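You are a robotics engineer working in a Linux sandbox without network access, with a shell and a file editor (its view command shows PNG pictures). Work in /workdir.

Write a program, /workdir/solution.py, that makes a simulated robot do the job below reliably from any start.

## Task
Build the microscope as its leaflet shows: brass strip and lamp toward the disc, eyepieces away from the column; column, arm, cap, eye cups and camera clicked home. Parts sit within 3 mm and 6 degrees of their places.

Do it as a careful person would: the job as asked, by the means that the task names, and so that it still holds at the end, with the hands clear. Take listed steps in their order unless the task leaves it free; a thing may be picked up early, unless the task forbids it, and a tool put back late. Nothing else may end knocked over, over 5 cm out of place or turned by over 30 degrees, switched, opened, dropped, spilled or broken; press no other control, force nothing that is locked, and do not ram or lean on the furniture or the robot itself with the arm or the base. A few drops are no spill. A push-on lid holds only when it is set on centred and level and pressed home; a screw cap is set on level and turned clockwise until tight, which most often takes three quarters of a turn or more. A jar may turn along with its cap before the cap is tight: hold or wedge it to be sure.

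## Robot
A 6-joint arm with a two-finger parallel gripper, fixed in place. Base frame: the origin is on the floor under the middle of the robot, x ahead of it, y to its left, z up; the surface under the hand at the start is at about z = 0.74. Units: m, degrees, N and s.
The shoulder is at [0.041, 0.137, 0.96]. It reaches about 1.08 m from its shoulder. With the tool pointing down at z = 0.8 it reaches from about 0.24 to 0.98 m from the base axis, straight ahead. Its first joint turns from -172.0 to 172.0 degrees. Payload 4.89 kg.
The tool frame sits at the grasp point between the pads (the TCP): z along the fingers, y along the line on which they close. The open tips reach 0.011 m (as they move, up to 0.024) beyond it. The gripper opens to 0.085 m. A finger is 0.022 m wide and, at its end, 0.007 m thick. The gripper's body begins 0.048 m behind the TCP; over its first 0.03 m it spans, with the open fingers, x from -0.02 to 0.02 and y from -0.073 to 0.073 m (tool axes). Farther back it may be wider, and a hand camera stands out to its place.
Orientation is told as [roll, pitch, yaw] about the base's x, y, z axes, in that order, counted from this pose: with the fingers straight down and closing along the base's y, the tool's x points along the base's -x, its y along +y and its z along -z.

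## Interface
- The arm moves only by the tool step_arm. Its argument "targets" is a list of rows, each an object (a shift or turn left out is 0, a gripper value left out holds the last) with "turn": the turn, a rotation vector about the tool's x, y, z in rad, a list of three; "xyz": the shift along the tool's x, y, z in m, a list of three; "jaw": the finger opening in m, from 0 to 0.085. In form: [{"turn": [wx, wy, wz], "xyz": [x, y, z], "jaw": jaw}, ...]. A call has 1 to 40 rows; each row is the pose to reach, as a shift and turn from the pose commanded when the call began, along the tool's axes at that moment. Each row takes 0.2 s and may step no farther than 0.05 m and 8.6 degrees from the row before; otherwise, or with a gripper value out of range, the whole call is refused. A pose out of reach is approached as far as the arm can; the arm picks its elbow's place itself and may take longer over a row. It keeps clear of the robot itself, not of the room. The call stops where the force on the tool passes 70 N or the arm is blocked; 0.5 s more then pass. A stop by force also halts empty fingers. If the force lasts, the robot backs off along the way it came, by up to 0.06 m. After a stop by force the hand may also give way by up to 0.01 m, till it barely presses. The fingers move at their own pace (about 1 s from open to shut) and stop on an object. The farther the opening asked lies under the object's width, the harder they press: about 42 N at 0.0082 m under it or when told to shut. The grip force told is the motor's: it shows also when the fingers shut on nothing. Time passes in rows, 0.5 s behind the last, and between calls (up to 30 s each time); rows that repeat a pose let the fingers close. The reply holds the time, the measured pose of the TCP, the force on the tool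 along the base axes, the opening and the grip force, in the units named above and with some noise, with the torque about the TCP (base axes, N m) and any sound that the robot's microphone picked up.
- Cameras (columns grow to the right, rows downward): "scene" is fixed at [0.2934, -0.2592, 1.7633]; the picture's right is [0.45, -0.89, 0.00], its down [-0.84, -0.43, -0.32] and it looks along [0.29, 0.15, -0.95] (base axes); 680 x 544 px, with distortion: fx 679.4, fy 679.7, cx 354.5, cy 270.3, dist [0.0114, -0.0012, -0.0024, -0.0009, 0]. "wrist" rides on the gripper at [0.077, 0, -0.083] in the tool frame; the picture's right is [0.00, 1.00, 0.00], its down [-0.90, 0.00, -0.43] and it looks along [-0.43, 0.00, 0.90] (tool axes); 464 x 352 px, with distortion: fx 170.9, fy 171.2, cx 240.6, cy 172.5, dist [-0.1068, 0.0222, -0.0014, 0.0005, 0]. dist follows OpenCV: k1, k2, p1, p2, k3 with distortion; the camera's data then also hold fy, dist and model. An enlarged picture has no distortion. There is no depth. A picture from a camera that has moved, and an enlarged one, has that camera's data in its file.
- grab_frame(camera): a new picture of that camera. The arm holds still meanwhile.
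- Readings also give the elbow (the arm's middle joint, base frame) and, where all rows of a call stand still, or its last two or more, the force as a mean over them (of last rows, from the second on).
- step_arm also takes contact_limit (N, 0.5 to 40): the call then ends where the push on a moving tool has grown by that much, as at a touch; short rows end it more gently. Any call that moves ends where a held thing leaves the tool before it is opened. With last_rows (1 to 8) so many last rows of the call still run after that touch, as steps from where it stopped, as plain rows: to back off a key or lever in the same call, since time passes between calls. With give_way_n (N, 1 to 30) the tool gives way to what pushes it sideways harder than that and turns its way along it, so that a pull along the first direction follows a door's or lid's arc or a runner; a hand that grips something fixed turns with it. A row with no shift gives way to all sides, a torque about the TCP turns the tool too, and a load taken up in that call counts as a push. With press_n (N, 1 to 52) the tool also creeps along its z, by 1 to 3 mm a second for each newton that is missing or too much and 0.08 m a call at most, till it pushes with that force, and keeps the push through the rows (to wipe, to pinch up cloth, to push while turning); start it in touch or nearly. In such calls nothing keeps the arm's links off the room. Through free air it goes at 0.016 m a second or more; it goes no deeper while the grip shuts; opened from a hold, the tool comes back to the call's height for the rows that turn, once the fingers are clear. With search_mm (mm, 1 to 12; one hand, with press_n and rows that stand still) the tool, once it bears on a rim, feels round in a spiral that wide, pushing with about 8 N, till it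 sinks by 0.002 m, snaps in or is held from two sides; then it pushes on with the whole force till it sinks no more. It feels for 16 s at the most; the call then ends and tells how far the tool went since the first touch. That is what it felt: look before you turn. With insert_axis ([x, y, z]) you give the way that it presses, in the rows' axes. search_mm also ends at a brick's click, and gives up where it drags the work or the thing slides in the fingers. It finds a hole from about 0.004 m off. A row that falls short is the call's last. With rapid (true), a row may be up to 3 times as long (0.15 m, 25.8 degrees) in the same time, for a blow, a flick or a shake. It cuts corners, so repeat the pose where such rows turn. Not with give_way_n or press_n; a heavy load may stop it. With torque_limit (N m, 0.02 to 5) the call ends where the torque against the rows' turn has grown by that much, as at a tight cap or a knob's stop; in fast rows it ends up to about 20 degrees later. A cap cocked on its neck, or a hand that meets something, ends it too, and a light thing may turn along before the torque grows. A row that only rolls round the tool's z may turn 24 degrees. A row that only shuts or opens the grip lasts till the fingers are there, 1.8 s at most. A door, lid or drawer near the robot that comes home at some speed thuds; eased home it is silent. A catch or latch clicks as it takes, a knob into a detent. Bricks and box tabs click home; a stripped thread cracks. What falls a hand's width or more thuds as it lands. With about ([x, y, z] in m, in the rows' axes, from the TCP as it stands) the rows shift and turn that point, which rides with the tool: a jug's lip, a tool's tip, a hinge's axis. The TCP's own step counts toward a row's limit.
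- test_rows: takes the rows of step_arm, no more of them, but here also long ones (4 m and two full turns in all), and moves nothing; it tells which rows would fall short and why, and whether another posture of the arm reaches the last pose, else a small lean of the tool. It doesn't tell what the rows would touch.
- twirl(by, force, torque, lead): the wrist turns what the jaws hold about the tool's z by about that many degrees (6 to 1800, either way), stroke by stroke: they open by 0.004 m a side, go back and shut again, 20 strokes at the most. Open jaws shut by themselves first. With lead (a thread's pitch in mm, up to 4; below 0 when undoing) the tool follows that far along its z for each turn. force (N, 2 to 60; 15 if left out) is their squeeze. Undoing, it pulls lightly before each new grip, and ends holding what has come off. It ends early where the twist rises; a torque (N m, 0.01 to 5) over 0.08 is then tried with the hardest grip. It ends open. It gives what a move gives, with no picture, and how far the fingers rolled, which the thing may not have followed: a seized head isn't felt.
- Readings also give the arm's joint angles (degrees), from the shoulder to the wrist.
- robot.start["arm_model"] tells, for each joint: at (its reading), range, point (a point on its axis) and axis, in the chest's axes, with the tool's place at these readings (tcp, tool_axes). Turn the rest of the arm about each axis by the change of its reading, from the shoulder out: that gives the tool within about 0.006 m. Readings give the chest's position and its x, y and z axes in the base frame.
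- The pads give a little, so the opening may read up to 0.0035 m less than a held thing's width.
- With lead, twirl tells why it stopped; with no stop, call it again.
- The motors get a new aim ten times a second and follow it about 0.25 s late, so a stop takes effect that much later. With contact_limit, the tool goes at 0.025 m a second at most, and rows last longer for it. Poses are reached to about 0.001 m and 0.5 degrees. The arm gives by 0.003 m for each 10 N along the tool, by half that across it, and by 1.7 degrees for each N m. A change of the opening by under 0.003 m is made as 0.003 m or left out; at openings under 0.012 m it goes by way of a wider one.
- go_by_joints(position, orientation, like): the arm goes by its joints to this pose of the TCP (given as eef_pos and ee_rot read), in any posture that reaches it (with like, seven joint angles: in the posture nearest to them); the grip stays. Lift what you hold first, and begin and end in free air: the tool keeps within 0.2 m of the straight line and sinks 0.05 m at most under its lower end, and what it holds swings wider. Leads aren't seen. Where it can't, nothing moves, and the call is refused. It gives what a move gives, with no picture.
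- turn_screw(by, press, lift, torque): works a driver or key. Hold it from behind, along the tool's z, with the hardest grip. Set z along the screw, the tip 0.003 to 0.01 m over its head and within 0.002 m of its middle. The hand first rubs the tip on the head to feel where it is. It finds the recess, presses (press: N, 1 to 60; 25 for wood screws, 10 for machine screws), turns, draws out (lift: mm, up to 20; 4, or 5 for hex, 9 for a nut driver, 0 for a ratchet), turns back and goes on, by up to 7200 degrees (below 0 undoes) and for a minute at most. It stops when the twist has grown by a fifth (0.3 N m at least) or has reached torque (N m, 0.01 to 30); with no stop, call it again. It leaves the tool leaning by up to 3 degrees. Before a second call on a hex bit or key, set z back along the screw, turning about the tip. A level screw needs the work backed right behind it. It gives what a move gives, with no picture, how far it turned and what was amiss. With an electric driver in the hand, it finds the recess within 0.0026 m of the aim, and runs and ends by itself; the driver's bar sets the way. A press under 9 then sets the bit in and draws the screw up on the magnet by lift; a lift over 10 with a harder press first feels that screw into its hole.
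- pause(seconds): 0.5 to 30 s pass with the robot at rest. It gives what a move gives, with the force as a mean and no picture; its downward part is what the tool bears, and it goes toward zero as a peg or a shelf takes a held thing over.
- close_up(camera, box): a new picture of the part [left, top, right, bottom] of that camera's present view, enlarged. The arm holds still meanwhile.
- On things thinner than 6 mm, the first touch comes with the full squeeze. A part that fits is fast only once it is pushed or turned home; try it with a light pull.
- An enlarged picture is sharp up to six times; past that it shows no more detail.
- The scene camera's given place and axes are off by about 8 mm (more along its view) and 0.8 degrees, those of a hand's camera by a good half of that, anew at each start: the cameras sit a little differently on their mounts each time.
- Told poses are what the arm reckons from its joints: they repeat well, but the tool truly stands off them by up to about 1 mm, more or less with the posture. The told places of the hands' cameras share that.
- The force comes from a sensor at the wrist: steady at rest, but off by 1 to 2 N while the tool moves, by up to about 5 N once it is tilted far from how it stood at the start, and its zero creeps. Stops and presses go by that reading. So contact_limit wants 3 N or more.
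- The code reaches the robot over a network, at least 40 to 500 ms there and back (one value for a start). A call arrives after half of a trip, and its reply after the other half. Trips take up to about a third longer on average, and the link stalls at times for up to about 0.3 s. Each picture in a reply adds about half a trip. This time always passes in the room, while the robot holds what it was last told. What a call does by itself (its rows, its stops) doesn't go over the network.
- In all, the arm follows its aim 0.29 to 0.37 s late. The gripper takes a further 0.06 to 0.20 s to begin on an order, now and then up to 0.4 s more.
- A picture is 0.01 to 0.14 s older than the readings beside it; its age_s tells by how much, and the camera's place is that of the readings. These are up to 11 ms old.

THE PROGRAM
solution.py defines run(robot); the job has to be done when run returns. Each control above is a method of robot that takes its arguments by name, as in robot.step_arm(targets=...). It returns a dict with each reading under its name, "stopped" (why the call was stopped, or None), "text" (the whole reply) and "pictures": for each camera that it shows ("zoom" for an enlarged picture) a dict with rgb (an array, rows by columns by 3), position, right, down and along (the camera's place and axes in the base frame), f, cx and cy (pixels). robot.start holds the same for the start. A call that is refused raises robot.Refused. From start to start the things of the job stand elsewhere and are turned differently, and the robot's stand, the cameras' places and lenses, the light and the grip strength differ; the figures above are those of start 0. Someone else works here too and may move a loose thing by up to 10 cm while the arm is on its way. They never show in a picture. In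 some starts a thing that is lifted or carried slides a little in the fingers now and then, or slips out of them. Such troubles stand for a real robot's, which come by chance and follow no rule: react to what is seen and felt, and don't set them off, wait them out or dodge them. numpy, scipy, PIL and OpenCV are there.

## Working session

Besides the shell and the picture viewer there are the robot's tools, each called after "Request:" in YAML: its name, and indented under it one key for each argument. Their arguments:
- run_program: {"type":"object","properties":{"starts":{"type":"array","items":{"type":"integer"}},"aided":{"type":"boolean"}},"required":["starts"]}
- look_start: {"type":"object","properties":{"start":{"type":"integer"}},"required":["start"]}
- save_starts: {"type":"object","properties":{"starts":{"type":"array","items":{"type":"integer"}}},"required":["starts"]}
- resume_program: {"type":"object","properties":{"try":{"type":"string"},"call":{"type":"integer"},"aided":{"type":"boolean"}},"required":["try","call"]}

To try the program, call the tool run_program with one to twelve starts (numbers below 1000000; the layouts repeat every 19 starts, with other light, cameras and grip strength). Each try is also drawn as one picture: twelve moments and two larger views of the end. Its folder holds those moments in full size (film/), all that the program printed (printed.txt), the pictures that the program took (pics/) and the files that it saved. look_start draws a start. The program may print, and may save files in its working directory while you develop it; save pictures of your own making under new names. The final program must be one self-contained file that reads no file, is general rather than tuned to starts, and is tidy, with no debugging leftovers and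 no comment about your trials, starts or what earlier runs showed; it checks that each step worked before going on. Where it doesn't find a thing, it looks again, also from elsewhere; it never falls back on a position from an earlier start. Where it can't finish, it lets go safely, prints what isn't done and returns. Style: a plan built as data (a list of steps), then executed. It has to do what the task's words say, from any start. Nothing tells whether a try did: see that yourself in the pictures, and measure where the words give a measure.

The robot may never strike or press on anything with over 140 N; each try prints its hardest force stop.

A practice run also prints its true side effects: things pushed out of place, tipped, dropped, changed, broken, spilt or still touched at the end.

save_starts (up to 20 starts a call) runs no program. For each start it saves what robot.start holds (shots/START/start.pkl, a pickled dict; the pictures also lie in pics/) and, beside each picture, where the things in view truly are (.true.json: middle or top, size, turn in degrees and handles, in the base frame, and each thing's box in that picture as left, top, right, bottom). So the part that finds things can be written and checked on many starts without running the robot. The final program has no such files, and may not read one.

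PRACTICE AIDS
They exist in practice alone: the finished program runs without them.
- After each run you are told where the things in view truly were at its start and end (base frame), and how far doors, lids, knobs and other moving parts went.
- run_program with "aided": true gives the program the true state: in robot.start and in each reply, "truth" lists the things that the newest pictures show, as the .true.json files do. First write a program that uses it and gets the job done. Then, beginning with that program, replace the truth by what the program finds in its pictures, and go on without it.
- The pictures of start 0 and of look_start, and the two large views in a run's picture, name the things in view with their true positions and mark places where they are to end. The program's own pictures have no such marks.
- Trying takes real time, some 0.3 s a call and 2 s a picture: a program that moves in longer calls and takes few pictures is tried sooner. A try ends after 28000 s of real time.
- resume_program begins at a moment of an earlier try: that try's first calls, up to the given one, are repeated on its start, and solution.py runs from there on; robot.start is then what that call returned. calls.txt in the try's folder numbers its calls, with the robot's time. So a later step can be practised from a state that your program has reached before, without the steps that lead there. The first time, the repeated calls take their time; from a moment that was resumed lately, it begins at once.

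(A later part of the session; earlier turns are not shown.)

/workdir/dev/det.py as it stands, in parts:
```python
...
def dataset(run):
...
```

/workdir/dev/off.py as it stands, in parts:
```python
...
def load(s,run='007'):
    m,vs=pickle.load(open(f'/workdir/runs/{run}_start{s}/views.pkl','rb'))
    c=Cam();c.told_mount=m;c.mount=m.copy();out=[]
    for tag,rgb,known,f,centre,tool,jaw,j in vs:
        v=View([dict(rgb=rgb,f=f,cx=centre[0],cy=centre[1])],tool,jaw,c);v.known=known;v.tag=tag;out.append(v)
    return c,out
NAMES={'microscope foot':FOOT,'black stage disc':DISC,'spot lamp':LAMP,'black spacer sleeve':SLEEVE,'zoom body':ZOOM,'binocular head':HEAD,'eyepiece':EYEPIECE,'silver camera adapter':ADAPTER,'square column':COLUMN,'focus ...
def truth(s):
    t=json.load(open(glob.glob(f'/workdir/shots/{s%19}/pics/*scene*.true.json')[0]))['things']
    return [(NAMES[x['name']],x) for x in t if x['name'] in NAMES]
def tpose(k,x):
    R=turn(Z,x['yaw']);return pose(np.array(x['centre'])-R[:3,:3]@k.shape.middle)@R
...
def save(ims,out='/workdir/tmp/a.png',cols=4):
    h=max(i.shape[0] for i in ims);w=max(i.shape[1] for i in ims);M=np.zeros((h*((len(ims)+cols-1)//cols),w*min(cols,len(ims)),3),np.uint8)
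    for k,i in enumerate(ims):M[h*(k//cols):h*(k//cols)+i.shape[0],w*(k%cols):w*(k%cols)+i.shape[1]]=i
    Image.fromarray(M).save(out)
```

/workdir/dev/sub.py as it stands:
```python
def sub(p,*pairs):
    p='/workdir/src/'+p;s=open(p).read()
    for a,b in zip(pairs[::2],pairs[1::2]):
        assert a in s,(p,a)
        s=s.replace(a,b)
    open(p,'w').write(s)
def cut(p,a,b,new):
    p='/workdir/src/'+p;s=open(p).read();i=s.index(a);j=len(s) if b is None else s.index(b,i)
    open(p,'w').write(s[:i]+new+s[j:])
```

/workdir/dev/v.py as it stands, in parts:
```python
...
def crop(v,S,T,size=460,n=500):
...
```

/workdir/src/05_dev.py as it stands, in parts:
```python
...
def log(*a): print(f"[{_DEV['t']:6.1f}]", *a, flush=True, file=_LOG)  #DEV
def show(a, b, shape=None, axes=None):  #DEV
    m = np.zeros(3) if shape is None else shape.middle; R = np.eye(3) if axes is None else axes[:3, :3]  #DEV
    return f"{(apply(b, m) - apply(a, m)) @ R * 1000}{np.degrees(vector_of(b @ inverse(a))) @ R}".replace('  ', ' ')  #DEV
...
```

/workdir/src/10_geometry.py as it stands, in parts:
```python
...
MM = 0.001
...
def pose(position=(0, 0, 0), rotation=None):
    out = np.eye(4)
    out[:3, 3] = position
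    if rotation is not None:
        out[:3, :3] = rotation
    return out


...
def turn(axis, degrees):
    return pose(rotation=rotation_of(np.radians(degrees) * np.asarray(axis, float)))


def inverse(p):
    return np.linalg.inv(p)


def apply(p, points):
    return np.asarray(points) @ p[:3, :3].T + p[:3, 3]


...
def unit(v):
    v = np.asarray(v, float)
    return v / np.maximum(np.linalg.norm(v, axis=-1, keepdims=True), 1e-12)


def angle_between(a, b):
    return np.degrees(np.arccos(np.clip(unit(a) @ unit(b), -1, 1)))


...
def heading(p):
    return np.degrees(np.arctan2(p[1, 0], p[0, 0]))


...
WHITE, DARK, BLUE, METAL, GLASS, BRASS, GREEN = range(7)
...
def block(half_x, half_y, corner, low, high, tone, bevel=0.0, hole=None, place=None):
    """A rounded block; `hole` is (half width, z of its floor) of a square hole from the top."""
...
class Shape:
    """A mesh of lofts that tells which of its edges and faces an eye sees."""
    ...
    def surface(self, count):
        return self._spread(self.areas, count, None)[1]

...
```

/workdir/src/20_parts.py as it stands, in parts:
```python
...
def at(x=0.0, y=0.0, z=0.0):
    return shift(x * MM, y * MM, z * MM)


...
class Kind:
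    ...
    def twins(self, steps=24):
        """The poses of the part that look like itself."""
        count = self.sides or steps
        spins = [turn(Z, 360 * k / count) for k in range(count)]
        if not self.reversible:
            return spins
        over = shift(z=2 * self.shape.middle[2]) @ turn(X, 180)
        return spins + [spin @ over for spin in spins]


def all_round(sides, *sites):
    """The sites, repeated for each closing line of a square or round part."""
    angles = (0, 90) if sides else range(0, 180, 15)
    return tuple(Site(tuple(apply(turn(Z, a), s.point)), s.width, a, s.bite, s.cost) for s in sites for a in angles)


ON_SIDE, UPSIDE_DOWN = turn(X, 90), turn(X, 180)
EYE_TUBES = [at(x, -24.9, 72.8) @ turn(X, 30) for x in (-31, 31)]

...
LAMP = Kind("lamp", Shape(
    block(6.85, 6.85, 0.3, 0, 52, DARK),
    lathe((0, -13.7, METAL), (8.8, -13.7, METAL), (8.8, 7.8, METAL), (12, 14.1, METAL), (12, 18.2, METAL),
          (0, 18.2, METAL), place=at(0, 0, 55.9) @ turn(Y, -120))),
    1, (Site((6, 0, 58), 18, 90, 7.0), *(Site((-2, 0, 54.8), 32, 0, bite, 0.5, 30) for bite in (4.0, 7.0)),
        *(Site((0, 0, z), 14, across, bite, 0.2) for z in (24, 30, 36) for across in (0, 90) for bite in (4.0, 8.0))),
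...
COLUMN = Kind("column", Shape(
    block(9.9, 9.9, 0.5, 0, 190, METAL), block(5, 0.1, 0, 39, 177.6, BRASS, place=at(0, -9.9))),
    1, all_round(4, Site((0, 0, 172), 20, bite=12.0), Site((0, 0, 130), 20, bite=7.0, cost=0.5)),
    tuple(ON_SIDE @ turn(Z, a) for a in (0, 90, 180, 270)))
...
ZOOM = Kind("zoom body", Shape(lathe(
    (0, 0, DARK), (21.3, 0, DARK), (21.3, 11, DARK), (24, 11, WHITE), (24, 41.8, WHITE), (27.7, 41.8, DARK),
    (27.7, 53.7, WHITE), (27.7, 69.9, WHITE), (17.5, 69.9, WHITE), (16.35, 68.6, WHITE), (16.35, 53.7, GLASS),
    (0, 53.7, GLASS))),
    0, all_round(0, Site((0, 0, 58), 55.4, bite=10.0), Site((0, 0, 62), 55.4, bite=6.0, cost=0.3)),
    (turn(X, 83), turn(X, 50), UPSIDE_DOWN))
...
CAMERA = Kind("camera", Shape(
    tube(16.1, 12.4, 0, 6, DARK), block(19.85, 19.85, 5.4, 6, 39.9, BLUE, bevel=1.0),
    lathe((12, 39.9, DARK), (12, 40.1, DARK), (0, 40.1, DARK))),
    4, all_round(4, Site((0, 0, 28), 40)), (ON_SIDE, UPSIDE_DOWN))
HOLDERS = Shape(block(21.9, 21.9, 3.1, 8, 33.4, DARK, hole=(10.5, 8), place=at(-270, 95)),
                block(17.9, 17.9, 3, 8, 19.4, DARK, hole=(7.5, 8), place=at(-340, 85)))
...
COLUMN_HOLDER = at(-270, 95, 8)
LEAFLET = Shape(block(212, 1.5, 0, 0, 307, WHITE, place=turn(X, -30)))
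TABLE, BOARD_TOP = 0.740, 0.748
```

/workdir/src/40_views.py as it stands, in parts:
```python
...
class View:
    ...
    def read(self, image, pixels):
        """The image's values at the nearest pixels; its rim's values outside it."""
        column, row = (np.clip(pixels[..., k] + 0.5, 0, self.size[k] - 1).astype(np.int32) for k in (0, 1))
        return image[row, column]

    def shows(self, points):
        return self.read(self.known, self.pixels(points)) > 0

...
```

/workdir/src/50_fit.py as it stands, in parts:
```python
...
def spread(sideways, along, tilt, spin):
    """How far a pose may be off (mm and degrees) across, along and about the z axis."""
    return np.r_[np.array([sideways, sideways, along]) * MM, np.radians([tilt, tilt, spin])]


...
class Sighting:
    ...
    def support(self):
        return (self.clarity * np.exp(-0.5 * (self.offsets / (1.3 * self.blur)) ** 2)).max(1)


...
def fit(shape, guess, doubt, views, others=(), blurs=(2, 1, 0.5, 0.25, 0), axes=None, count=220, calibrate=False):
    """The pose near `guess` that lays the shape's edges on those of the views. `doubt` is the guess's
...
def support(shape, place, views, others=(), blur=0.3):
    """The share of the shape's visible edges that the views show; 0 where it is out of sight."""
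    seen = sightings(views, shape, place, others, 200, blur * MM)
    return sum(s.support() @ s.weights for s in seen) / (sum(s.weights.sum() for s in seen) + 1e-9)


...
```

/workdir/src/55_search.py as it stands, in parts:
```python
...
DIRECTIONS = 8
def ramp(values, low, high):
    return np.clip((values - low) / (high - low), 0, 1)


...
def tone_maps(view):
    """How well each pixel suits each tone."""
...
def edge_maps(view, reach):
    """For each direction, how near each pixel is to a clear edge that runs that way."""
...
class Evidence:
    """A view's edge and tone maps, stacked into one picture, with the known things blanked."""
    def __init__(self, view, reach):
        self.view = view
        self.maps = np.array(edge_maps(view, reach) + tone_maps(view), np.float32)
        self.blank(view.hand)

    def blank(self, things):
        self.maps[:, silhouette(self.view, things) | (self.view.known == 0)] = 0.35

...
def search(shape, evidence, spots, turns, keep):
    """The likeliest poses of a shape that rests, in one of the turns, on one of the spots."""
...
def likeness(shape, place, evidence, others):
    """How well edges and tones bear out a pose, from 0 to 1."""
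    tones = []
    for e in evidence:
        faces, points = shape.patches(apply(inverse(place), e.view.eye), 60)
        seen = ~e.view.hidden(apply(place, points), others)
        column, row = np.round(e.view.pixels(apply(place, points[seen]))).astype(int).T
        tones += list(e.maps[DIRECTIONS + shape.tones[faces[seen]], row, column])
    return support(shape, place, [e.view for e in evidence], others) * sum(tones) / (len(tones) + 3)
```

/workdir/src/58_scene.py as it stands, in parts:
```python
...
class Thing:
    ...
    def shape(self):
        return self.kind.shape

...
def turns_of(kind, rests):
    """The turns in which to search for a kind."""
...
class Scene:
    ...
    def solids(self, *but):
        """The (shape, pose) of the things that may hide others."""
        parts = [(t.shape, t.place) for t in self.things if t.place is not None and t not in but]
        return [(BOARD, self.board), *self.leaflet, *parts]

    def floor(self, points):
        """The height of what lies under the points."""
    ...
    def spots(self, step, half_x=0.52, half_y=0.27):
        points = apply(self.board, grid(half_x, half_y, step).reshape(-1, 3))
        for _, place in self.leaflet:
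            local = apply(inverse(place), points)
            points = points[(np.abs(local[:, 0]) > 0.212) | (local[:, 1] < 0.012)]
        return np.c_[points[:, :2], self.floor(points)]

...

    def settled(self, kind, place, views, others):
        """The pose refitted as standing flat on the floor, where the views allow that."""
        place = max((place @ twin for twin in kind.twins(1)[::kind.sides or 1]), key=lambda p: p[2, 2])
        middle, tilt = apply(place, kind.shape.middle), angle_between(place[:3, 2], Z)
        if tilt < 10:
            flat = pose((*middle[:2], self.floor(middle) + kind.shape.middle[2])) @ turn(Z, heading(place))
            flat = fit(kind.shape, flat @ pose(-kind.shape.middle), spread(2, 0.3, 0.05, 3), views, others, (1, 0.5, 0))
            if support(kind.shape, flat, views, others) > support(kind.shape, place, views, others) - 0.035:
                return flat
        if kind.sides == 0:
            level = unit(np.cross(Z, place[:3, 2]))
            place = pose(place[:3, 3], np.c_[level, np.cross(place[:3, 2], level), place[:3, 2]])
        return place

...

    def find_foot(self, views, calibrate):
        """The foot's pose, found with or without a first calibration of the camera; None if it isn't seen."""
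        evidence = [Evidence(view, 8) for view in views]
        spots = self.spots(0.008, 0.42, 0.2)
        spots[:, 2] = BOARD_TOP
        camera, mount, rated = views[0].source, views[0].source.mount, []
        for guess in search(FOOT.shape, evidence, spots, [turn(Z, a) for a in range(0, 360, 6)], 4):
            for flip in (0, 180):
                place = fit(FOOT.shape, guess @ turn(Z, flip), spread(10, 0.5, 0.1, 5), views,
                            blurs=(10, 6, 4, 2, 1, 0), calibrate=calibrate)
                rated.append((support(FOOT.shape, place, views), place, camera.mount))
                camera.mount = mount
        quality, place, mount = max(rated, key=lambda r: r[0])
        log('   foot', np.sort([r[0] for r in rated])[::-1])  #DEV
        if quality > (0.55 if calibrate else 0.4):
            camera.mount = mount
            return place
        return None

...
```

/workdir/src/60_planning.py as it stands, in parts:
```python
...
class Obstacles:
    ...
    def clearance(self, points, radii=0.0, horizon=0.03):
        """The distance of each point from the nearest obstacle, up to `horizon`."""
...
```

```bash
cd /workdir && sed -n 281,540p src/70_job.py; cat dev/det.py dev/v.py dev/sub.py; ls runs shots | head -60
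```

```text
        thing.place = place
        if np.linalg.norm(thing.middle - before) > leeway:
            raise Mishap(f"the {thing.kind.name} has shifted")

    def take(self, thing, grasp):
        arm, name = self.arm, thing.kind.name
        self.failed_picks.append(thing.place @ grasp.tool)
        self.travel(backed(thing.place @ grasp.tool, HOVER), grasp.opening)
        self.sight(thing, 6 * MM)
        tool = thing.place @ grasp.tool
        arm.slide(backed(tool, 0.045))
        arm.sync(tool[:3, 2])
        way_in = [backed(tool, back * MM) for back in (40, 35, 30, 25, 20, 16, 12, 9, 6, 3, 0, 0)]
        try:
            if not arm.follow(way_in, contact_limit=6):
                raise Misplaced(f"something is in the way of the {name}")
            self.sight(thing, 3 * MM)
            arm.set_jaw(max(grasp.width - SQUEEZE, 0))
            log(f'  shut width {arm.jaw * 1000:.1f} of {grasp.width * 1000:.1f} force {arm.reading["finger_force"]}', arm.force, 'miss', show(tool, arm.tool))  #DEV
            if not -0.0065 < arm.jaw - grasp.width < 0.004:
                arm.set_jaw(grasp.opening)
                raise Misplaced(f"the fingers missed the {name}")
        except Mishap:
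            arm.slide(backed(tool, HOVER), 0.012)
            raise
        self.held, self.grasp = thing, Grasp(inverse(thing.place) @ arm.tool, grasp.width, 0.0)
        thing.place = None

    def lift(self):
        if not self.arm.advance(0.04 * Z, 0.008):
            self.check_hold()
            raise Mishap(f"the {self.held.kind.name} did not come up")
        self.check_grip(spread(0.7, 0.4, 1.0, 1.5))

    def check_hold(self):
        if self.held and (self.arm.jaw < self.grasp.width - 0.0075 or self.arm.reading["finger_force"] < 2):
            name, self.held = self.held.kind.name, None
            raise Misplaced(f"the {name} slipped out of the fingers")

    def check_grip(self, usual, also=()):
        """Looks at the held thing, with some more points in the picture, and corrects the grasp."""
        self.check_hold()
        shape, others = self.held.shape, self.scene.solids()
        view = self.camera.look(np.array([*apply(self.arm.tool @ inverse(self.grasp.tool), shape.points), *also]), 3.0)
        quality, place = refit(shape, view.tool @ inverse(self.grasp.tool), [view], others, usual, slip_spread(), view.tool)
        snap('grip ' + self.held.kind.name, view, [(shape, place)])  #DEV
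        if quality < 0.4:
            self.grasp.cost = np.inf
            raise Mishap(f"the {self.held.kind.name} is not in the fingers as it should be")
        self.grasp.tool = inverse(place) @ view.tool
        view.hand += self.carried(view.tool)
        return view

    def let_go(self):
        """Opens the fingers and backs off; returns the thing that was held."""
        arm, thing = self.arm, self.held
        thing.place, self.held = arm.tool @ inverse(self.grasp.tool), None
        arm.set_jaw(self.grasp.release)
        arm.sync()
        arm.slide(backed(arm.aim, 0.05), 0.012)
        return thing

    def set_down(self, goal=None):
        """Lays the held thing down on the board, standing if that can be done."""
        arm, planner = self.arm, self.planner(self.held)
        as_held = pose(rotation=(arm.tool @ inverse(self.grasp.tool))[:3, :3])
        in_hand = Grasp(self.grasp.tool, self.grasp.width, 0.0)
        for rest in (pose(), *self.held.kind.rests, as_held):
            goal = goal or planner.best(planner.resting_goals(rest), in_hand).goal
        goal = goal or planner.resting_goals(as_held)[0]
        self.travel(moved(goal.place @ self.grasp.tool, 0.04 * Z))
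        if arm.advance(-0.03 * Z, 0.004, contact_limit=4):
            arm.advance(-0.025 * Z, 0.0015, contact_limit=4)
        self.let_go()

    # Building it in

    def measure(self, step, goal, views):
        """Looks at the held part and its seat together; returns the goal as it then seems to lie."""
        onto = self.built[step.onto]
        skin = apply(onto.place, onto.shape.skin)
        near = skin[np.linalg.norm(skin - goal.mouth, axis=1) < 0.06]
        views.append(self.check_grip(spread(0.4, 0.25, 0.5, 0.8), near))
        quality, place = refit(onto.shape, onto.place, views, self.scene.solids(onto), spread(1, 0.4, 0.25, 0.7),
                               spread(5, 1, 0.5, 5), onto.place)
        snap('seat ' + step.name, views[-1], [(onto.shape, place)])  #DEV
        if quality < 0.4:
            raise Misplaced(f"the {step.onto} is not where it was")
        change = levelled(place, onto.place, goal.mouth) @ inverse(onto.place)
        return Goal(change @ goal.place, goal.out, goal.way), change

    def vantage(self, goal):
        """A tool pose over the goal, set back as far as it takes to see its mouth past the held part."""
        over = moved(goal.place @ self.grasp.tool, (goal.way + 0.04) * goal.out)
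        back = unit(np.cross(goal.out, np.cross(goal.out, over[:3, 0])))
        obstacles, tool = Obstacles(self.scene.solids()), over
        for distance in np.arange(0.01, 0.07, 0.01):
            to_part = self.grasp.tool @ inverse(tool)
            hidden = self.held.shape.hides(apply(to_part @ tool, self.camera.mount[:3, 3]), apply(to_part, [goal.mouth]))
            farther = moved(over, distance * back)
            if not hidden[0] or obstacles.clearance(apply(farther, self.moving_points())).min() < 0.008:
                break
            tool = farther
        return tool

    def line_up(self, step):
        """Brings the held part just over its seat; returns its goal."""
        arm, views = self.arm, []
        due = self.planner(self.held, with_clutter=False).best(self.goals(step), self.grasp).goal
        if due is None:
            self.grasp.cost = np.inf
            raise Mishap(f"the grasp on the {step.kind.name} does not suit its seat")
        self.travel(self.vantage(due))
        goal, _ = self.measure(step, due, views)
        for _ in range(3):
            arm.slide(moved(goal.place @ self.grasp.tool, (goal.way + 0.014) * goal.out), 0.01)
            arm.sync(goal.out)
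            goal, change = self.measure(step, due, views)
            if np.linalg.norm(np.cross((goal.place @ self.grasp.tool - arm.tool)[:3, 3], goal.out)) < 0.003:
                break
        self.scene.carry_along(self.built[step.onto], change @ self.built[step.onto].place)
        arm.slide(moved(goal.place @ self.grasp.tool, (goal.way + 0.008) * goal.out))
        arm.sync(goal.out)
        return goal

    def short_of(self, goal):
        """How far the held part still has to go."""
        middle = self.held.shape.middle
        return (apply(self.arm.tool @ inverse(self.grasp.tool), middle) - apply(goal.place, middle)) @ goal.out

    def enter(self, goal, entered):
        """Lowers the held part into the mouth of its seat, feeling for it if it catches on the rim."""
        arm, tool = self.arm, goal.place @ self.grasp.tool
        marks = goal.way + np.arange(6, -6.1, -1.5) * MM
        if not arm.follow([moved(tool, mark * goal.out) for mark in marks], contact_limit=5):
            self.check_hold()
            self.report('caught', goal)  #DEV
            if self.short_of(goal) > entered:
                arm.press(-goal.out, 10, rows=3, search_mm=3)
                self.report('search', goal)  #DEV
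                arm.ease(-goal.out)

    def push_home(self, step, goal):
        """Lowers the held part onto its seat and presses it as hard as it takes."""
        arm, clicks = self.arm, self.clicks_before
        for _ in range(4):
            if self.short_of(goal) > 0.008:
                arm.advance((0.005 - self.short_of(goal)) * goal.out, 0.004, contact_limit=10)
                self.check_hold()
                self.report('slide', goal)  #DEV
        arm.advance(-(np.clip(self.short_of(goal), 0, 0.008) + 0.004) * goal.out, 0.0012, contact_limit=5)
        self.report('bottom', goal)  #DEV
        if step.push:
            for force in (step.push, step.push + 8, step.push + 16):
                if (force == step.push or arm.clicks == clicks) and self.short_of(goal) < step.entered:
                    arm.press(-goal.out, force)
                    self.report('press', goal)  #DEV
        elif self.short_of(goal) > 0.0015:
            arm.press(-goal.out, 12)
            self.report('press', goal)  #DEV
        arm.ease(-goal.out)

    def report(self, tag, goal): log(f'  {tag}: left {self.short_of(goal) * 1000:.1f} of {goal.way * 1000:.0f}', show(goal.place @ self.grasp.tool, self.arm.tool, axes=goal.place), 'F', self.arm.force @ goal.place[:3, :3], f'w {self.arm.jaw * 1000:.1f}')  #DEV

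    def withdraw(self, goal):
        self.arm.advance(max(goal.way + 0.02 - self.short_of(goal), 0.01) * goal.out, 0.005)
        self.arm.sync()

    def build_in(self, step):
        arm = self.arm
        place = arm.tool @ inverse(self.grasp.tool)
        goal, started = self.nearest_goal(step, place), self.started(step, place)
        if started and not step.push:
            self.withdraw(goal)
        if not (started and step.push):
            goal = self.line_up(step)
            self.clicks_before = arm.clicks
            self.report('over', goal)  #DEV
            self.enter(goal, step.entered)
        self.push_home(step, goal)
        self.check_grip(spread(0.5, 0.5, 0.5, 0.8))
        self.report('checked', goal)  #DEV
        clicked = arm.clicks > self.clicks_before
        if not (clicked if step.push else self.short_of(goal) < 0.002):
            self.withdraw(goal)
            raise Mishap(f"the {step.kind.name} did not go home")
        self.confirm(step, self.let_go())

    def confirm(self, step, thing):
        """Looks whether a part that has been let go sits in its place, and notes it as built in."""
        seat = self.seat(step)
        guess = seat if step.kind.sides != 1 else pose(seat[:3, 3], thing.place[:3, :3])
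        view = self.look(apply(seat, thing.shape.points), 2.5)
        quality, thing.place = refit(thing.shape, levelled(guess, seat, seat[:3, 3]), [view], self.scene.solids(thing),
                                     spread(0.7, 0.4, 0.2, 1.0), spread(3, 5, 4, 5), seat)
        snap('done ' + step.name, view, [(thing.shape, thing.place)])  #DEV
        log('  misfit', np.array([quality, *self.misfit(step, thing.place)]), 'in foot frame', show(self.scene.foot.place @ step.home, thing.place, axes=self.scene.foot.place))  #DEV
        if quality < 0.4:
            thing.place = None
            raise Misplaced(f"the {step.kind.name} is not in its place")
        if not self.seated(step, thing.place):
            raise Mishap(f"the {step.kind.name} does not sit right")
        self.note_built(step, thing)

    def note_built(self, step, thing):
        thing.place = levelled(thing.place, self.seat(step), thing.middle)
        thing.home, thing.base, self.built[step.name] = step.home, self.built[step.onto], thing

    def do(self, step):
        """Carries out a step; after a mishap it looks round, takes the part anew where needed, and goes on."""
        unsure, tries_in_hand, self.clicks_before, self.failed_picks = False, 0, self.arm.clicks, []
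        for _ in range(ATTEMPTS):
            try:
                if unsure:
                    self.look_round(step)
                if self.held and (tries_in_hand >= 2 or self.grasp.cost == np.inf):
                    self.set_down()
                if not self.held:
                    for thing in self.loose(step):
                        if self.seated(step, thing.place) and (not step.push or self.arm.clicks > self.clicks_before):
                            return self.note_built(step, thing)
                    tries_in_hand = 0
                    self.fetch(step)
                tries_in_hand += 1
                return self.build_in(step)
            except Mishap as mishap:
                print(f"{step.name}: {mishap}")
                log('MISHAP', mishap)  #DEV
                unsure = isinstance(mishap, Misplaced)
        raise Mishap(f"the {step.name} could not be built in")

    def finish(self):
        """Puts down what is still held and takes the hand clear."""
        if self.held:
            try:
                self.set_down()
            except Mishap as mishap:
                print(mishap)
        self.arm.advance(max(1.1 - self.arm.aim[2, 3], 0.03) * Z)


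def run(robot):
    job = Job(robot)
    try:
        job.explore()
        for step in PLAN:
            log('STEP', step.name, round(_time.process_time()))  #DEV
            job.do(step)
    except (Mishap, robot.Refused) as trouble:
        print(f"Stopped: {trouble}")
    job.finish()
    missing = [step.name for step in PLAN if step.name not in job.built]
    print("Not done: " + ", ".join(missing) if missing else "The microscope is built.")
"""offline detection test: python3 dev/det.py run..."""
exec(open('/workdir/dev/v.py').read())
def dataset(run):
    s=int(run.split('start')[1]);sc=Scene()
    if run.startswith('007'):
        fn=f'/workdir/tmp/ds_{run}.pkl';c,vs=load(s);c.green=np.array([85.0,120.0,102.0]);sv=vs[:4]
        if not os.path.exists(fn):
            sc.board=find_board(sv);f=sc.find_foot(sv,True)
            sc.foot.place=fit(FOOT.shape,f,spread(5,.3,.02,3),vs,blurs=(5,3,2,1,.5,0,0),count=400,calibrate=True)
            sc.fit_board(sv);sc.find_leaflet(sv[1],sv)
            pickle.dump((sc.board,sc.foot.place,[p for _,p in sc.leaflet],c.mount),open(fn,'wb'))
        sc.board,sc.foot.place,l,c.mount=pickle.load(open(fn,'rb'));sc.leaflet=[(LEAFLET,p) for p in l]
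    else:
        sv=loadv(run,'v005','v006','v007','v008','v009','v010');sv=[v for v in sv if 'survey' in v.tag][:4];it=dict(sv[0].items)
        for v in sv: v.source=sv[0].source
        sc.board,sc.foot.place=it['BOARD'],it['FOOT'];sc.leaflet=[(LEAFLET,it['LEAFLET'])] if 'LEAFLET' in it else []
    return s,sc,sv
def errors(s,sc):
    tr=truth(s);out=[]
    for t in sc.things:
        if t.place is None: out.append('MISSING '+t.kind.name);continue
        x=min((x for k,x in tr if k is t.kind),key=lambda x:np.linalg.norm(t.middle-x['centre']))
        d=np.linalg.norm(t.middle-x['centre'])*1000;tl=angle_between(t.place[:3,2],Z);dy=(heading(t.place)-x['yaw']+180)%360-180
        if d>2 or abs(tl-x['tilt'])>1.5 or (t.kind.sides==1 and abs(dy)>3): out.append(f"{t.kind.name} {d:.1f}mm tilt {tl:.1f}/{x['tilt']} dyaw {dy:.0f}")
    return out
if __name__=='__main__':
  for run in sys.argv[1:]:
    s,sc,sv=dataset(run);lines=[];log=lambda *a: lines.append(a);t0=time.time()
    col=[t for t in sc.things if t.kind is COLUMN][0];loose=sc.things[1:]
    sc.find(loose,sv,{col:[sc.board@COLUMN_HOLDER@turn(Z,a) for a in(0,90,180,270)]});t1=time.time()
    ev=[Evidence(v,3) for v in sv];o=[]
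    for t in loose:
        if t.place is not None:
            su=support(t.shape,t.place,sv,sc.solids(t));q=likeness(t.shape,t.place,ev,sc.solids(t));o.append(f'{t.kind.name.split()[-1][:4]} {su*100:.0f}/{q*100:.0f}'+'?'*t.doubtful)
    print(run,f'{t1-t0:.0f}s','leaflet' if sc.leaflet else 'NO LEAFLET',' '.join(o),'\n   ERR',errors(s,sc),flush=True)
"""views.pkl helpers and joint dimension fit (development only)"""
exec(open('/workdir/dev/off.py').read())
def loadv(run, *tags):
    out=[]
    with open(f'/workdir/runs/{run}/views.pkl','rb') as fh:
        while True:
            try: name,rgb,known,f,centre,tool,jaw,mount,items=pickle.load(fh)
            except EOFError: break
            if tags and not any(t in name for t in tags): continue
            c=Cam();c.mount=mount;c.told_mount=mount;c.green=np.array([85.0,120.0,102.0])
            v=View([dict(rgb=rgb,f=f,cx=centre[0],cy=centre[1])],tool,jaw,c);v.known=known;v.tag=name;v.items=items;v.run=run;out.append(v)
    return out
def fitpar(build,par,free,views,doubt=spread(1.5,1.5,2,2),blurs=(1,.6,.4,.25,.15,0,0),others=lambda v:[],prior=1.0):
    par=dict(par);Ts=[v.items[0][1] for v in views];n=len(free)
    for blur in blurs:
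        S=build(par);Sd=[build({**par,k:par[k]+0.02}) for k in free];rows=[]
        for v,T in zip(views,Ts):
            eye=apply(inverse(T),v.eye);e,P,D=S.outline(eye,500,lambda p:v.shows(apply(T,p)))
            s=Sighting(v,S,T,others(v),500,blur*MM);seen=~v.hidden(apply(T,P),others(v));e,P=e[seen],P[seen]
            a,b=S.points[S.edges[e,0]],S.points[S.edges[e,1]];fr=(np.linalg.norm(P-a,axis=1)/np.linalg.norm(b-a,axis=1))[:,None]
            Jp=np.array([(((S2.points[S.edges[e,0]]*(1-fr)+S2.points[S.edges[e,1]]*fr-P)@T[:3,:3].T)*s.gradient).sum(1)/0.02 for S2 in Sd]).T.reshape(len(P),n)
            pv=T@pose(S.middle);rows.append((s,Jp,s.jacobian(pv)*doubt,pv))
        x=np.zeros(n+6*len(views))
        for _ in range(5):
            H=np.diag(np.r_[np.full(n,1/prior**2),np.ones(6*len(views))]);g=np.zeros(len(x))
            for i,(s,Jp,Jt,pv) in enumerate(rows):
                idx=np.r_[np.arange(n),n+6*i+np.arange(6)];J=np.c_[Jp,Jt];t,w=s.match(J@x[idx]);W=J.T*(w*s.weights/(1.2*s.blur)**2)
                H[np.ix_(idx,idx)]+=W@J;g[idx]+=W@t
            x=np.linalg.solve(H,g)
        for i,k in enumerate(free): par[k]+=x[i]
        Ts=[nudged(r[3],x[n+6*i:n+6*i+6]*doubt)@inverse(r[3])@T for i,(r,T) in enumerate(zip(rows,Ts))]
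    sd=np.sqrt(np.diag(np.linalg.inv(H)));S=build(par)
    print(' '.join(f'{k}={par[k]:.2f}'+('?' if sd[i]>0.15 else '') for i,k in enumerate(free)))
    print('  support',np.array([support(S,T,[v],others(v)) for v,T in zip(views,Ts)]))
    return par,Ts
def crop(v,S,T,size=460,n=500):
    u=v.pixels(apply(T,S.points));lo=np.clip(u.min(0)-10,0,v.size-2).astype(int);hi=np.clip(u.max(0)+10,lo+2,v.size).astype(int)
    sc=size/max(hi-lo);im=(255*(np.clip(v.rgb,0,255)/255.)**.6).astype(np.uint8)[lo[1]:hi[1],lo[0]:hi[0]]
    im=cv2.resize(im,None,fx=sc,fy=sc,interpolation=cv2.INTER_CUBIC)
    if n:
        P=apply(T,S.outline(apply(inverse(T),v.eye),n)[1])
        for x,y in np.round((v.pixels(P[~v.hidden(P,[])])-lo+.5)*sc-.5).astype(int):
            if 0<=y<im.shape[0] and 0<=x<im.shape[1]: im[y,x]=(255,0,0)
    return im
def sub(p,*pairs):
    p='/workdir/src/'+p;s=open(p).read()
    for a,b in zip(pairs[::2],pairs[1::2]):
        assert a in s,(p,a)
        s=s.replace(a,b)
    open(p,'w').write(s)
def cut(p,a,b,new):
    p='/workdir/src/'+p;s=open(p).read();i=s.index(a);j=len(s) if b is None else s.index(b,i)
    open(p,'w').write(s[:i]+new+s[j:])
runs:
002_start11
003_start11
004_start11
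005_start2
006_start3
007_start0
007_start1
007_start12
007_start14
007_start18
007_start2
007_start6
007_start9
008_start0
009_start0
009_start12
009_start2
010_start0
010_start2
011_start0
011_start12
012_start0
012_start12
013_start0
014_start0
014_start12

shots:
0
1
10
11
12
13
14
15
16
17
18
2
3
4
5
6
7
8
9
```

```bash
cd /workdir && cat dev/off.py build.sh && cat > tmp/d1.py <<'EOF'
import sys
sys.argv=['x']
src=open('/workdir/dev/det.py').read().split("if __name__")[0]
exec(src)
for run in ['014_start12','014_start0','007_start1','007_start9']:
    s,sc,sv=dataset(run)
    col=[t for t in sc.things if t.kind is COLUMN][0]
    ev=[Evidence(v,3) for v in sv]
    ev0=[Evidence(v,3) for v in sv]
    for e in ev: e.blank([(HOLDERS,sc.board)])
    for k in range(4):
        g=sc.board@COLUMN_HOLDER@turn(Z,90*k)
        p=fit(COLUMN.shape,g,spread(4,4,8,8),sv,sc.solids(col),(3,2,1.2,.6,0),count=140)
        core = apply(p, col.shape.middle + 0.5 * (col.shape.surface(20) - col.shape.middle))
        print(run,k,show(g,p,col.shape),'sup %.2f like %.2f %.2f'%(support(col.shape,p,sv,sc.solids(col)),likeness(col.shape,p,ev,sc.solids(col)),likeness(col.shape,p,ev0,sc.solids(col))),(HOLDERS.clearance(apply(inverse(sc.board),core))<0.002).mean())
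EOF
python3 tmp/d1.py
```

```text
"""offline helpers (development only)"""
import glob,pickle,json,sys,time,os
os.environ.setdefault('OMP_NUM_THREADS','1');os.environ.setdefault('OPENBLAS_NUM_THREADS','1')
for _f in sorted(glob.glob('/workdir/src/[0-6]*.py')): exec(compile(open(_f).read(),_f,'exec'))
from PIL import Image
np.set_printoptions(precision=2,suppress=True,linewidth=170)
class Cam: pass
def load(s,run='007'):
    m,vs=pickle.load(open(f'/workdir/runs/{run}_start{s}/views.pkl','rb'))
    c=Cam();c.told_mount=m;c.mount=m.copy();out=[]
    for tag,rgb,known,f,centre,tool,jaw,j in vs:
        v=View([dict(rgb=rgb,f=f,cx=centre[0],cy=centre[1])],tool,jaw,c);v.known=known;v.tag=tag;out.append(v)
    return c,out
NAMES={'microscope foot':FOOT,'black stage disc':DISC,'spot lamp':LAMP,'black spacer sleeve':SLEEVE,'zoom body':ZOOM,'binocular head':HEAD,'eyepiece':EYEPIECE,'silver camera adapter':ADAPTER,'square column':COLUMN,'focus arm':ARM,'column cap':CAP,'grey eye cup':CUP,'blue camera':CAMERA}
def truth(s):
    t=json.load(open(glob.glob(f'/workdir/shots/{s%19}/pics/*scene*.true.json')[0]))['things']
    return [(NAMES[x['name']],x) for x in t if x['name'] in NAMES]
def tpose(k,x):
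    R=turn(Z,x['yaw']);return pose(np.array(x['centre'])-R[:3,:3]@k.shape.middle)@R
def overlay(v,items,sc=1,n=400,gamma=.8):
    im=cv2.resize((255*(np.clip(v.rgb,0,255)/255.)**gamma).astype(np.uint8),None,fx=sc,fy=sc,interpolation=cv2.INTER_CUBIC)
    for i,(S,T) in enumerate(items):
        e,P,D=S.outline(apply(inverse(T),v.eye),n)
        for u in (v.pixels(apply(T,P))+.5)*sc-.5:
            x,y=np.round(u).astype(int)
            if 0<=y<im.shape[0] and 0<=x<im.shape[1]: im[y,x]=[(255,0,0),(255,255,0),(0,255,255),(255,0,255)][i%4]
    return im
def save(ims,out='/workdir/tmp/a.png',cols=4):
    h=max(i.shape[0] for i in ims);w=max(i.shape[1] for i in ims);M=np.zeros((h*((len(ims)+cols-1)//cols),w*min(cols,len(ims)),3),np.uint8)
    for k,i in enumerate(ims):M[h*(k//cols):h*(k//cols)+i.shape[0],w*(k%cols):w*(k%cols)+i.shape[1]]=i
    Image.fromarray(M).save(out)
#!/bin/bash
# dev build keeps the #DEV lines; "final" strips them
cd /workdir
if [ "$1" = final ]; then cat src/*.py | grep -v '#DEV$' > solution.py; else cat src/*.py > solution.py; fi
python3 -m py_compile solution.py && wc -l solution.py
014_start12 0 [ 0.16 -0.32 -0.8 ][-0.39 0.1 -1.06] sup 0.68 like 0.44 0.57 0.0
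014_start12 1 [ 0.37 -0.9 -0.54][-0.63 -0.21 -7.43] sup 0.44 like 0.27 0.33 0.0
014_start12 2 [ 0.55 -0.44 -0.91][-0.54 -0.06 -3.95] sup 0.60 like 0.40 0.49 0.0
014_start12 3 [ 0.22 -1.46 -0.11][-0.8 -0.14 -5.35] sup 0.51 like 0.33 0.42 0.0
014_start0 0 [ 0.26 -0.44 -0.33][-0.21 0.05 -0.85] sup 0.74 like 0.48 0.62 0.0
014_start0 1 [ 0.61 -0.46 -0.28][-0.27 -0.18 -3.29] sup 0.50 like 0.30 0.37 0.0
014_start0 2 [ 0.58 -0.47 -0.52][-0.35 -0.14 -2.58] sup 0.66 like 0.44 0.54 0.0
014_start0 3 [ 0.44 -0.61 -0.36][-0.32 -0.04 -1.15] sup 0.61 like 0.40 0.50 0.0
007_start1 0 [ 0.01 -0.58 -0.59][-0.35 0.08 -1.05] sup 0.66 like 0.41 0.56 0.0
007_start1 1 [ 0.28 -1.55 -0.35][ -1.06 -0.29 -10.86] sup 0.36 like 0.22 0.27 0.0
007_start1 2 [ 0.19 -0.96 -0.63][-0.57 -0.05 -4.29] sup 0.59 like 0.37 0.48 0.0
007_start1 3 [ 0.41 -1.73 -0.01][ -1.17 -0.5 -11.62] sup 0.51 like 0.33 0.42 0.0
007_start9 0 [-0.02 -0.68 -0.04][-0.39 0.08 -1.61] sup 0.67 like 0.42 0.56 0.0
007_start9 1 [ 0.09 -0.77 -0.37][-0.61 0.04 -3.34] sup 0.41 like 0.23 0.31 0.0
007_start9 2 [ 0.08 -0.73 -0.21][-0.47 0.04 -3.45] sup 0.60 like 0.38 0.50 0.0
007_start9 3 [-0.37 -2.35 -0.95][-2.07 0.52 -3.8 ] sup 0.54 like 0.33 0.44 0.0
```

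```bash
cd /workdir && cat > tmp/d2.py <<'EOF'
exec(open('/workdir/dev/off.py').read())
t=json.load(open(glob.glob(f'/workdir/shots/0/pics/*scene*.true.json')[0]))
print([ (x['name']) for x in t['things']])
print(t['things'][0], [x for x in t['things'] if 'leaflet' in x['name'] or 'board' in x['name']])
for s in range(19):
    th=json.load(open(glob.glob(f'/workdir/shots/{s}/pics/*scene*.true.json')[0]))['things']
    b=[x for x in th if 'board' in x['name']][0]
    B=pose(b['centre'])@turn(Z,b['yaw'])
    o=[]
    for x in th:
        if x['name'] in('spot lamp','square column') or (x['name'] in NAMES and x['tilt']>1):
            p=apply(inverse(B),x['centre'])*1000
            o.append(f"{x['name'].split()[-1]} ({p[0]:.0f},{p[1]:.0f},{x['centre'][2]*1000-748:.0f}) y{(x['yaw']-b['yaw']+180)%360-180:.0f} t{x['tilt']:.0f}")
    print(s,'; '.join(o))
EOF
python3 tmp/d2.py
```

```text
['microscope foot', 'black stage disc', 'spot lamp', 'black spacer sleeve', 'zoom body', 'binocular head', 'eyepiece', 'eyepiece', 'silver camera adapter', 'square column', 'focus arm', 'column cap', 'grey eye cup', 'grey eye cup', 'blue camera', 'folded orange t-shirt']
{'name': 'microscope foot', 'centre': [0.556, -0.13, 0.773], 'size': [0.17, 0.22, 0.05], 'yaw': -90.0, 'tilt': 0, 'foot_top_z': [0.748, 0.798], 'box': [283, 220, 436, 383]} []Traceback (most recent call last):
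  File "/workdir/tmp/d2.py", line 7, in <module>
    b=[x for x in th if 'board' in x['name']][0]
      ~~~~~~~~~~~~~~~~~~~~~~~~~~~~~~~~~~~~~~~^^^
IndexError: list index out of range
```

```bash
cd /workdir && cat > tmp/d2.py <<'EOF'
exec(open('/workdir/dev/off.py').read())
for s in range(19):
    th=json.load(open(glob.glob(f'/workdir/shots/{s}/pics/*scene*.true.json')[0]))['things']
    o=[]
    for x in th:
        if x['name'] in('spot lamp','square column','microscope foot') or (x['name'] in NAMES and x['tilt']>1):
            p=np.array(x['centre'])*1000
            o.append(f"{x['name'].split()[-1]} ({p[0]:.0f},{p[1]:.0f},{x['centre'][2]*1000-748:.0f}) y{x['yaw']:.0f} t{x['tilt']:.0f}")
    print(s,'; '.join(o), [x['name'] for x in th if x['name'] not in NAMES])
EOF
python3 tmp/d2.py
```

```text
0 foot (556,-130,25) y-90 t0; lamp (697,285,27) y-33 t0; column (631,140,95) y-90 t0 ['folded orange t-shirt']
1 foot (656,-130,25) y-90 t0; lamp (820,121,5) y158 t75; sleeve (492,264,19) y-109 t18; column (731,140,95) y-90 t0 ['green work board']
2 foot (556,20,25) y-90 t0; lamp (700,399,27) y-23 t0; column (631,290,95) y-90 t0 ['green work board']
3 foot (556,-130,25) y-90 t0; lamp (663,241,35) y-114 t0; sleeve (373,165,19) y-142 t14; column (631,140,95) y-90 t0 ['green work board']
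4 foot (614,-35,25) y-91 t0; lamp (751,367,27) y-164 t0; column (693,234,95) y-91 t0 ['green work board']
5 foot (671,-8,25) y92 t0; lamp (711,385,27) y36 t0; body (492,-140,35) y140 t2; column (731,240,95) y-90 t0 ['green work board']
6 foot (556,-130,25) y-90 t0; lamp (620,284,27) y-8 t0; body (724,-305,30) y104 t50; column (631,140,95) y-90 t0 ['address label']
7 foot (505,-28,25) y-90 t0; lamp (659,140,27) y133 t0; sleeve (338,216,22) y18 t2; column (579,242,95) y-90 t0 ['green work board']
8 foot (656,-30,25) y-90 t0; lamp (774,90,35) y124 t0; column (731,240,95) y-90 t0 ['folded orange t-shirt']
9 foot (573,-73,25) y-100 t0; lamp (711,238,4) y144 t95; body (394,-199,35) y23 t2; column (631,190,95) y-90 t0 ['address label']
10 foot (650,-69,25) y-89 t0; lamp (760,67,35) y112 t0; column (722,202,95) y-89 t0 ['folded orange t-shirt']
11 foot (656,-30,25) y-90 t0; lamp (789,381,27) y-56 t0; column (731,240,95) y-90 t0 ['address label']
12 foot (656,20,25) y-90 t0; lamp (808,261,27) y164 t0; column (731,290,95) y-90 t0 ['green work board']
13 foot (615,-184,25) y-90 t0; lamp (712,230,5) y-81 t75; column (692,85,95) y-90 t0 ['green work board']
14 foot (556,-30,25) y-90 t0; lamp (725,202,2) y-106 t88; body (718,-174,31) y116 t47; column (631,240,95) y-90 t0 ['folded orange t-shirt']
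15 foot (656,20,25) y-90 t0; lamp (807,280,27) y-21 t0; sleeve (484,414,18) y-66 t16; column (731,290,95) y-90 t0 ['address label']
16 foot (606,20,25) y-90 t0; lamp (720,307,35) y106 t0; column (681,290,95) y-90 t0 ['address label']
17 foot (556,-30,25) y-90 t0; lamp (637,384,27) y96 t0; sleeve (374,325,20) y-150 t15; column (631,240,95) y-90 t0 ['address label']
18 foot (606,-30,25) y-90 t0; lamp (755,382,27) y114 t0; column (681,240,95) y-90 t0 ['address label']
```

```bash
cd /workdir && cat > tmp/e1.py <<'EOF'
exec(open('/workdir/dev/sub.py').read())
sub('55_search.py',
'''        self.view = view
        self.maps = np.array(edge_maps(view, reach) + tone_maps(view), np.float32)
''','''        self.view, self.tones = view, np.array(tone_maps(view), np.float32)
        self.maps = np.concatenate([edge_maps(view, reach), self.tones])
''',
'tones += list(e.maps[DIRECTIONS + shape.tones[faces[seen]], row, column])','tones += list(e.tones[shape.tones[faces[seen]], row, column])')
sub('20_parts.py',
'''TABLE, BOARD_TOP''','''BEHIND_LEAFLET = Shape(block(212, 104, 0, -100, 307, WHITE, place=turn(X, -30) @ at(y=100)))
TABLE, BOARD_TOP''')
sub('58_scene.py','(local[:, 1] < 0.012)]','(local[:, 1] < 0.005)]')
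cut('58_scene.py','    def settled(','    def find_foot(','''    def gap_under(self, shape, place):
        """How far a shape floats over the floor; below 0 where it is sunk into it."""
        points = apply(place, shape.skin)
        return (points[:, 2] - self.floor(points)).min()

    def upright(self, kind, place):
        """The pose, set flat on the floor; None where it is far from standing."""
        place = max((place @ twin for twin in kind.twins(1)[::kind.sides or 1]), key=lambda p: p[2, 2])
        if angle_between(place[:3, 2], Z) > 12:
            return None
        middle = apply(place, kind.shape.middle)
        height = self.floor(middle) + kind.shape.middle[2]
        return pose((*middle[:2], height)) @ turn(Z, heading(place)) @ pose(-kind.shape.middle)

    def rate(self, thing, place, evidence):
        """How likely a pose is: it has to suit the views, rest on the floor and keep out of other things."""
        shape = thing.shape
        loose = [(t.shape, t.place) for t in self.things if t is not thing and t.place is not None and t.home is None]
        taken = [(HOLDERS, self.board), *loose, *((BEHIND_LEAFLET, where) for _, where in self.leaflet)]
        core = apply(place, shape.middle + 0.5 * (shape.surface(20) - shape.middle))
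        if any((other.clearance(apply(inverse(where), core)) < 0.002).mean() > 0.4 for other, where in taken):
            return 0.0
        unrest = 0.1 * ramp(abs(self.gap_under(shape, place)), 1.5 * MM, 8 * MM) + 0.03 * (place[2, 2] < 0.9999)
        return likeness(shape, place, evidence, self.solids(thing)) - unrest

    def candidates(self, thing, guesses, evidence):
        """(quality, pose) for each guess after fitting it freely and as standing flat, the best first."""
        views, others, rated = [e.view for e in evidence], self.solids(thing), []
        for guess in guesses:
            free = fit(thing.shape, guess, spread(4, 3, 8, 8), views, others, (3, 2, 1.2, 0.6, 0), count=140)
            flat = self.upright(thing.kind, guess)
            flat = self.upright(thing.kind, free) if flat is None else flat
            places = [free] if flat is None else [free, fit(
                thing.shape, flat, spread(4, 0.2, 0.03, 8), views, others, (2.5, 1.2, 0.6, 0), count=140)]
            rated.append(max(((self.rate(thing, p, evidence), p) for p in places), key=lambda pair: pair[0]))
        return sorted(rated, key=lambda pair: -pair[0])

    def find(self, things, views, hints):
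        """Searches the views for the things: where they are expected, then standing, then tipped over."""
        evidence = [Evidence(view, 3) for view in views]
        for e in evidence:
            e.blank([(HOLDERS, self.board), *((t.shape, t.place) for t in self.things if t.place is not None)])
        guesses = {thing: list(hints.get(thing, ())) for thing in things}
        for stage, least in (("expected", 0.45), ("standing", 0.55), ("tipped", 0.55), ("again", 0.48), ("again", 0.38)):
            for thing in (t for t in things if t.place is None):
                rests = {"standing": [pose()], "tipped": thing.kind.rests}.get(stage)
                if rests:
                    spots = self.spots(0.006 if thing.shape.radius > 0.05 else 0.004)
                    guesses[thing] += search(thing.shape, evidence, spots, turns_of(thing.kind, rests), 5)
                rated = self.candidates(thing, guesses[thing], evidence)
                guesses[thing] = [place for _, place in rated[:4]]
                if rated: log('   find', thing.kind.name, stage, np.array([q for q, _ in rated[:3]]), apply(rated[0][1], thing.shape.middle) * 1000)  #DEV
                if rated and rated[0][0] > least:
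                    thing.doubtful = stage == "again"
                    thing.place = thing.kind.canonical(rated[0][1])
                    for e in evidence:
                        e.blank([(thing.shape, thing.place)])

''')
sub('20_parts.py','''        return spins + [spin @ over for spin in spins]
''','''        return spins + [spin @ over for spin in spins]

    def canonical(self, place):
        """Of the poses that look alike, the one that points up; for a tilted round part, with its x level."""
        if self.reversible and place[2, 2] < 0:
            place = place @ self.twins(1)[self.sides or 1]
        if self.sides == 0 and abs(place[2, 2]) < 0.9999:
            level = unit(np.cross(Z, place[:3, 2]))
            place = pose(place[:3, 3], np.c_[level, np.cross(place[:3, 2], level), place[:3, 2]])
        return place
''')
sub('58_scene.py','''        place = max((place @ twin for twin in kind.twins(1)[::kind.sides or 1]), key=lambda p: p[2, 2])
        if angle''','''        place = kind.canonical(place)
        if angle''')
EOF
python3 tmp/e1.py && sed -i "s/    print(run,f'{t1-t0/    open(f'\/workdir\/tmp\/det_{run}.log','w').write('\\\\n'.join(' '.join(map(str,l)) for l in lines))\n    print(run,f'{t1-t0/" dev/det.py && (python3 dev/det.py 014_start12 007_start1 007_start9 007_start14 009_start2 > tmp/o1 2>&1 & python3 dev/det.py 014_start0 007_start2 007_start6 007_start18 007_start12 > tmp/o2 2>&1; wait; cat tmp/o1 tmp/o2)
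```

```text
014_start12 43s leaflet head 74/67 arm 81/71 colu 68/57 body 84/70 came 79/71 disc 84/81 slee 71/52? eyep 69/62 eyep 65/56 cup 81/78 cup 69/63 cap 75/66 lamp 76/67 adap 74/63 
   ERR ['camera 1.7mm tilt 2.8/0 dyaw 180', 'sleeve 1.8mm tilt 2.8/0 dyaw -90', 'lamp 1.3mm tilt 0.0/0 dyaw -3']
007_start1 76s NO LEAFLET head 73/68 arm 80/71 colu 66/56 body 83/71 came 75/69 disc 81/78 slee 72/69 eyep 67/62 eyep 65/58 cup 76/72 cup 71/67 cap 82/75 lamp 72/64 adap 68/58 
   ERR ['camera 2.1mm tilt 3.2/0 dyaw -90', 'column cap 1.0mm tilt 4.4/0 dyaw 90', 'lamp 0.6mm tilt 77.0/75 dyaw 8']
007_start9 64s leaflet head 73/69 arm 78/69 colu 67/56 body 80/71 came 76/72 disc 84/80 slee 76/71 eyep 65/57 eyep 67/56 cup 79/75 cup 74/70 cap 65/58 adap 78/62 
   ERR ['binocular head 2.3mm tilt 0.4/0 dyaw 0', 'column 2.1mm tilt 0.3/0 dyaw -2', 'stage disc 2.6mm tilt 1.4/0 dyaw -133', 'sleeve 2.5mm tilt 0.5/0 dyaw -90', 'MISSING lamp']
007_start14 83s leaflet head 76/68 arm 83/71 colu 72/61 came 79/69 disc 85/82 slee 84/81 eyep 70/60 eyep 65/55 cup 78/75 cup 73/70 cap 78/69 lamp 81/75 adap 72/57? 
   ERR ['MISSING zoom body', 'camera adapter 2.2mm tilt 6.7/0 dyaw -158']
009_start2 28s leaflet head 79/72 arm 83/73 colu 73/62 body 87/75 came 81/71 disc 86/83 slee 89/86 eyep 75/65 eyep 73/63 cup 83/77 cup 76/72 cap 86/77 lamp 84/70 adap 83/71 
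   ERR ['column cap 0.8mm tilt 1.6/0 dyaw -89']
014_start0 36s leaflet head 76/71 arm 82/72 colu 74/62 body 86/72 came 81/69 disc 83/81 slee 87/78 eyep 71/60 eyep 68/57 cup 75/71 cup 72/68 cap 80/73 lamp 78/67 adap 74/61 
   ERR []
007_start2 41s NO LEAFLET head 78/73 arm 85/72 colu 73/61 body 86/74 came 82/70 disc 86/82 slee 89/87 eyep 71/61 eyep 70/60 cup 76/72 cup 76/71 cap 84/75 lamp 84/70 adap 76/65 
   ERR []
007_start6 63s NO LEAFLET head 81/77 arm 87/77 colu 76/65 body 84/82 came 83/74 disc 90/86 slee 86/83 eyep 77/68 eyep 74/66 cup 83/79 cup 80/75 cap 82/74 lamp 76/66 adap 86/74 
   ERR []
007_start18 67s NO LEAFLET head 72/68 arm 79/72 colu 64/54 body 82/71 came 77/70 disc 80/77 slee 78/75 eyep 63/56? eyep 61/53? cup 71/67 cup 68/63 cap 69/60 lamp 78/67 adap 67/53? 
   ERR ['eyepiece 1.0mm tilt 3.5/0 dyaw 103']
007_start12 48s NO LEAFLET head 72/65 arm 82/71 colu 66/56 body 83/69 came 78/72 disc 81/78 slee 72/54? eyep 69/62 eyep 65/56 cup 75/72 cup 68/63 cap 78/69 lamp 76/67 adap 71/61 
   ERR ['camera 2.5mm tilt 3.1/0 dyaw 180', 'column cap 1.2mm tilt 5.2/0 dyaw -179', 'lamp 0.9mm tilt 0.0/0 dyaw -4']
```

```bash
cd /workdir && grep -E "lamp" tmp/det_007_start9.log; grep zoom tmp/det_007_start14.log; cat > tmp/d1.py <<'EOF'
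import sys
exec(open('/workdir/dev/det.py').read().split("if __name__")[0])
ims=[]
def showk(run,kind,T=None):
    s,sc,sv=dataset(run)
    x=[x for k,x in truth(s) if k is kind][0]
    T=tpose(kind,x) if T is None else T
    n=0
    for v in sv:
        if v.shows(apply(T,[kind.shape.middle]))[0] and n<3:
            if x['tilt']<1:
                P=fit(kind.shape,T,spread(4,.2,.03,8),sv,sc.solids(),(2.5,1.2,.6,0),count=140)
                ims.append(crop(v,kind.shape,P,330,300))
            else: ims.append(crop(v,Shape(block(45,45,0,-10,70,0)),T,330,0))
            n+=1
    while len(ims)%3: ims.append(np.zeros((5,5,3),np.uint8))
showk('014_start12',CAMERA);showk('007_start9',LAMP);showk('007_start14',ZOOM)
save(ims,cols=3)
EOF
python3 tmp/d1.py
```

```text
   find lamp standing [0.35 0.33 0.33] [ 772.09 -360.33  777.28]
   find lamp tipped [0.36 0.33 0.32] [ 774.13 -364.5   775.15]
   find lamp again [0.35 0.33 0.31] [ 773.88 -364.98  775.14]
   find lamp again [0.35 0.33 0.31] [ 773.76 -365.46  775.14]
   find zoom body standing [0.24 0.22 0.18] [743.95  24.93 774.95]
   find zoom body tipped [0.29 0.29 0.29] [ 473.55 -528.23  765.81]
   find zoom body again [0.28 0.25 0.24] [ 473.71 -528.82  764.9 ]
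   find zoom body again [0.29 0.27 0.24] [752.3    7.79 775.03]
```

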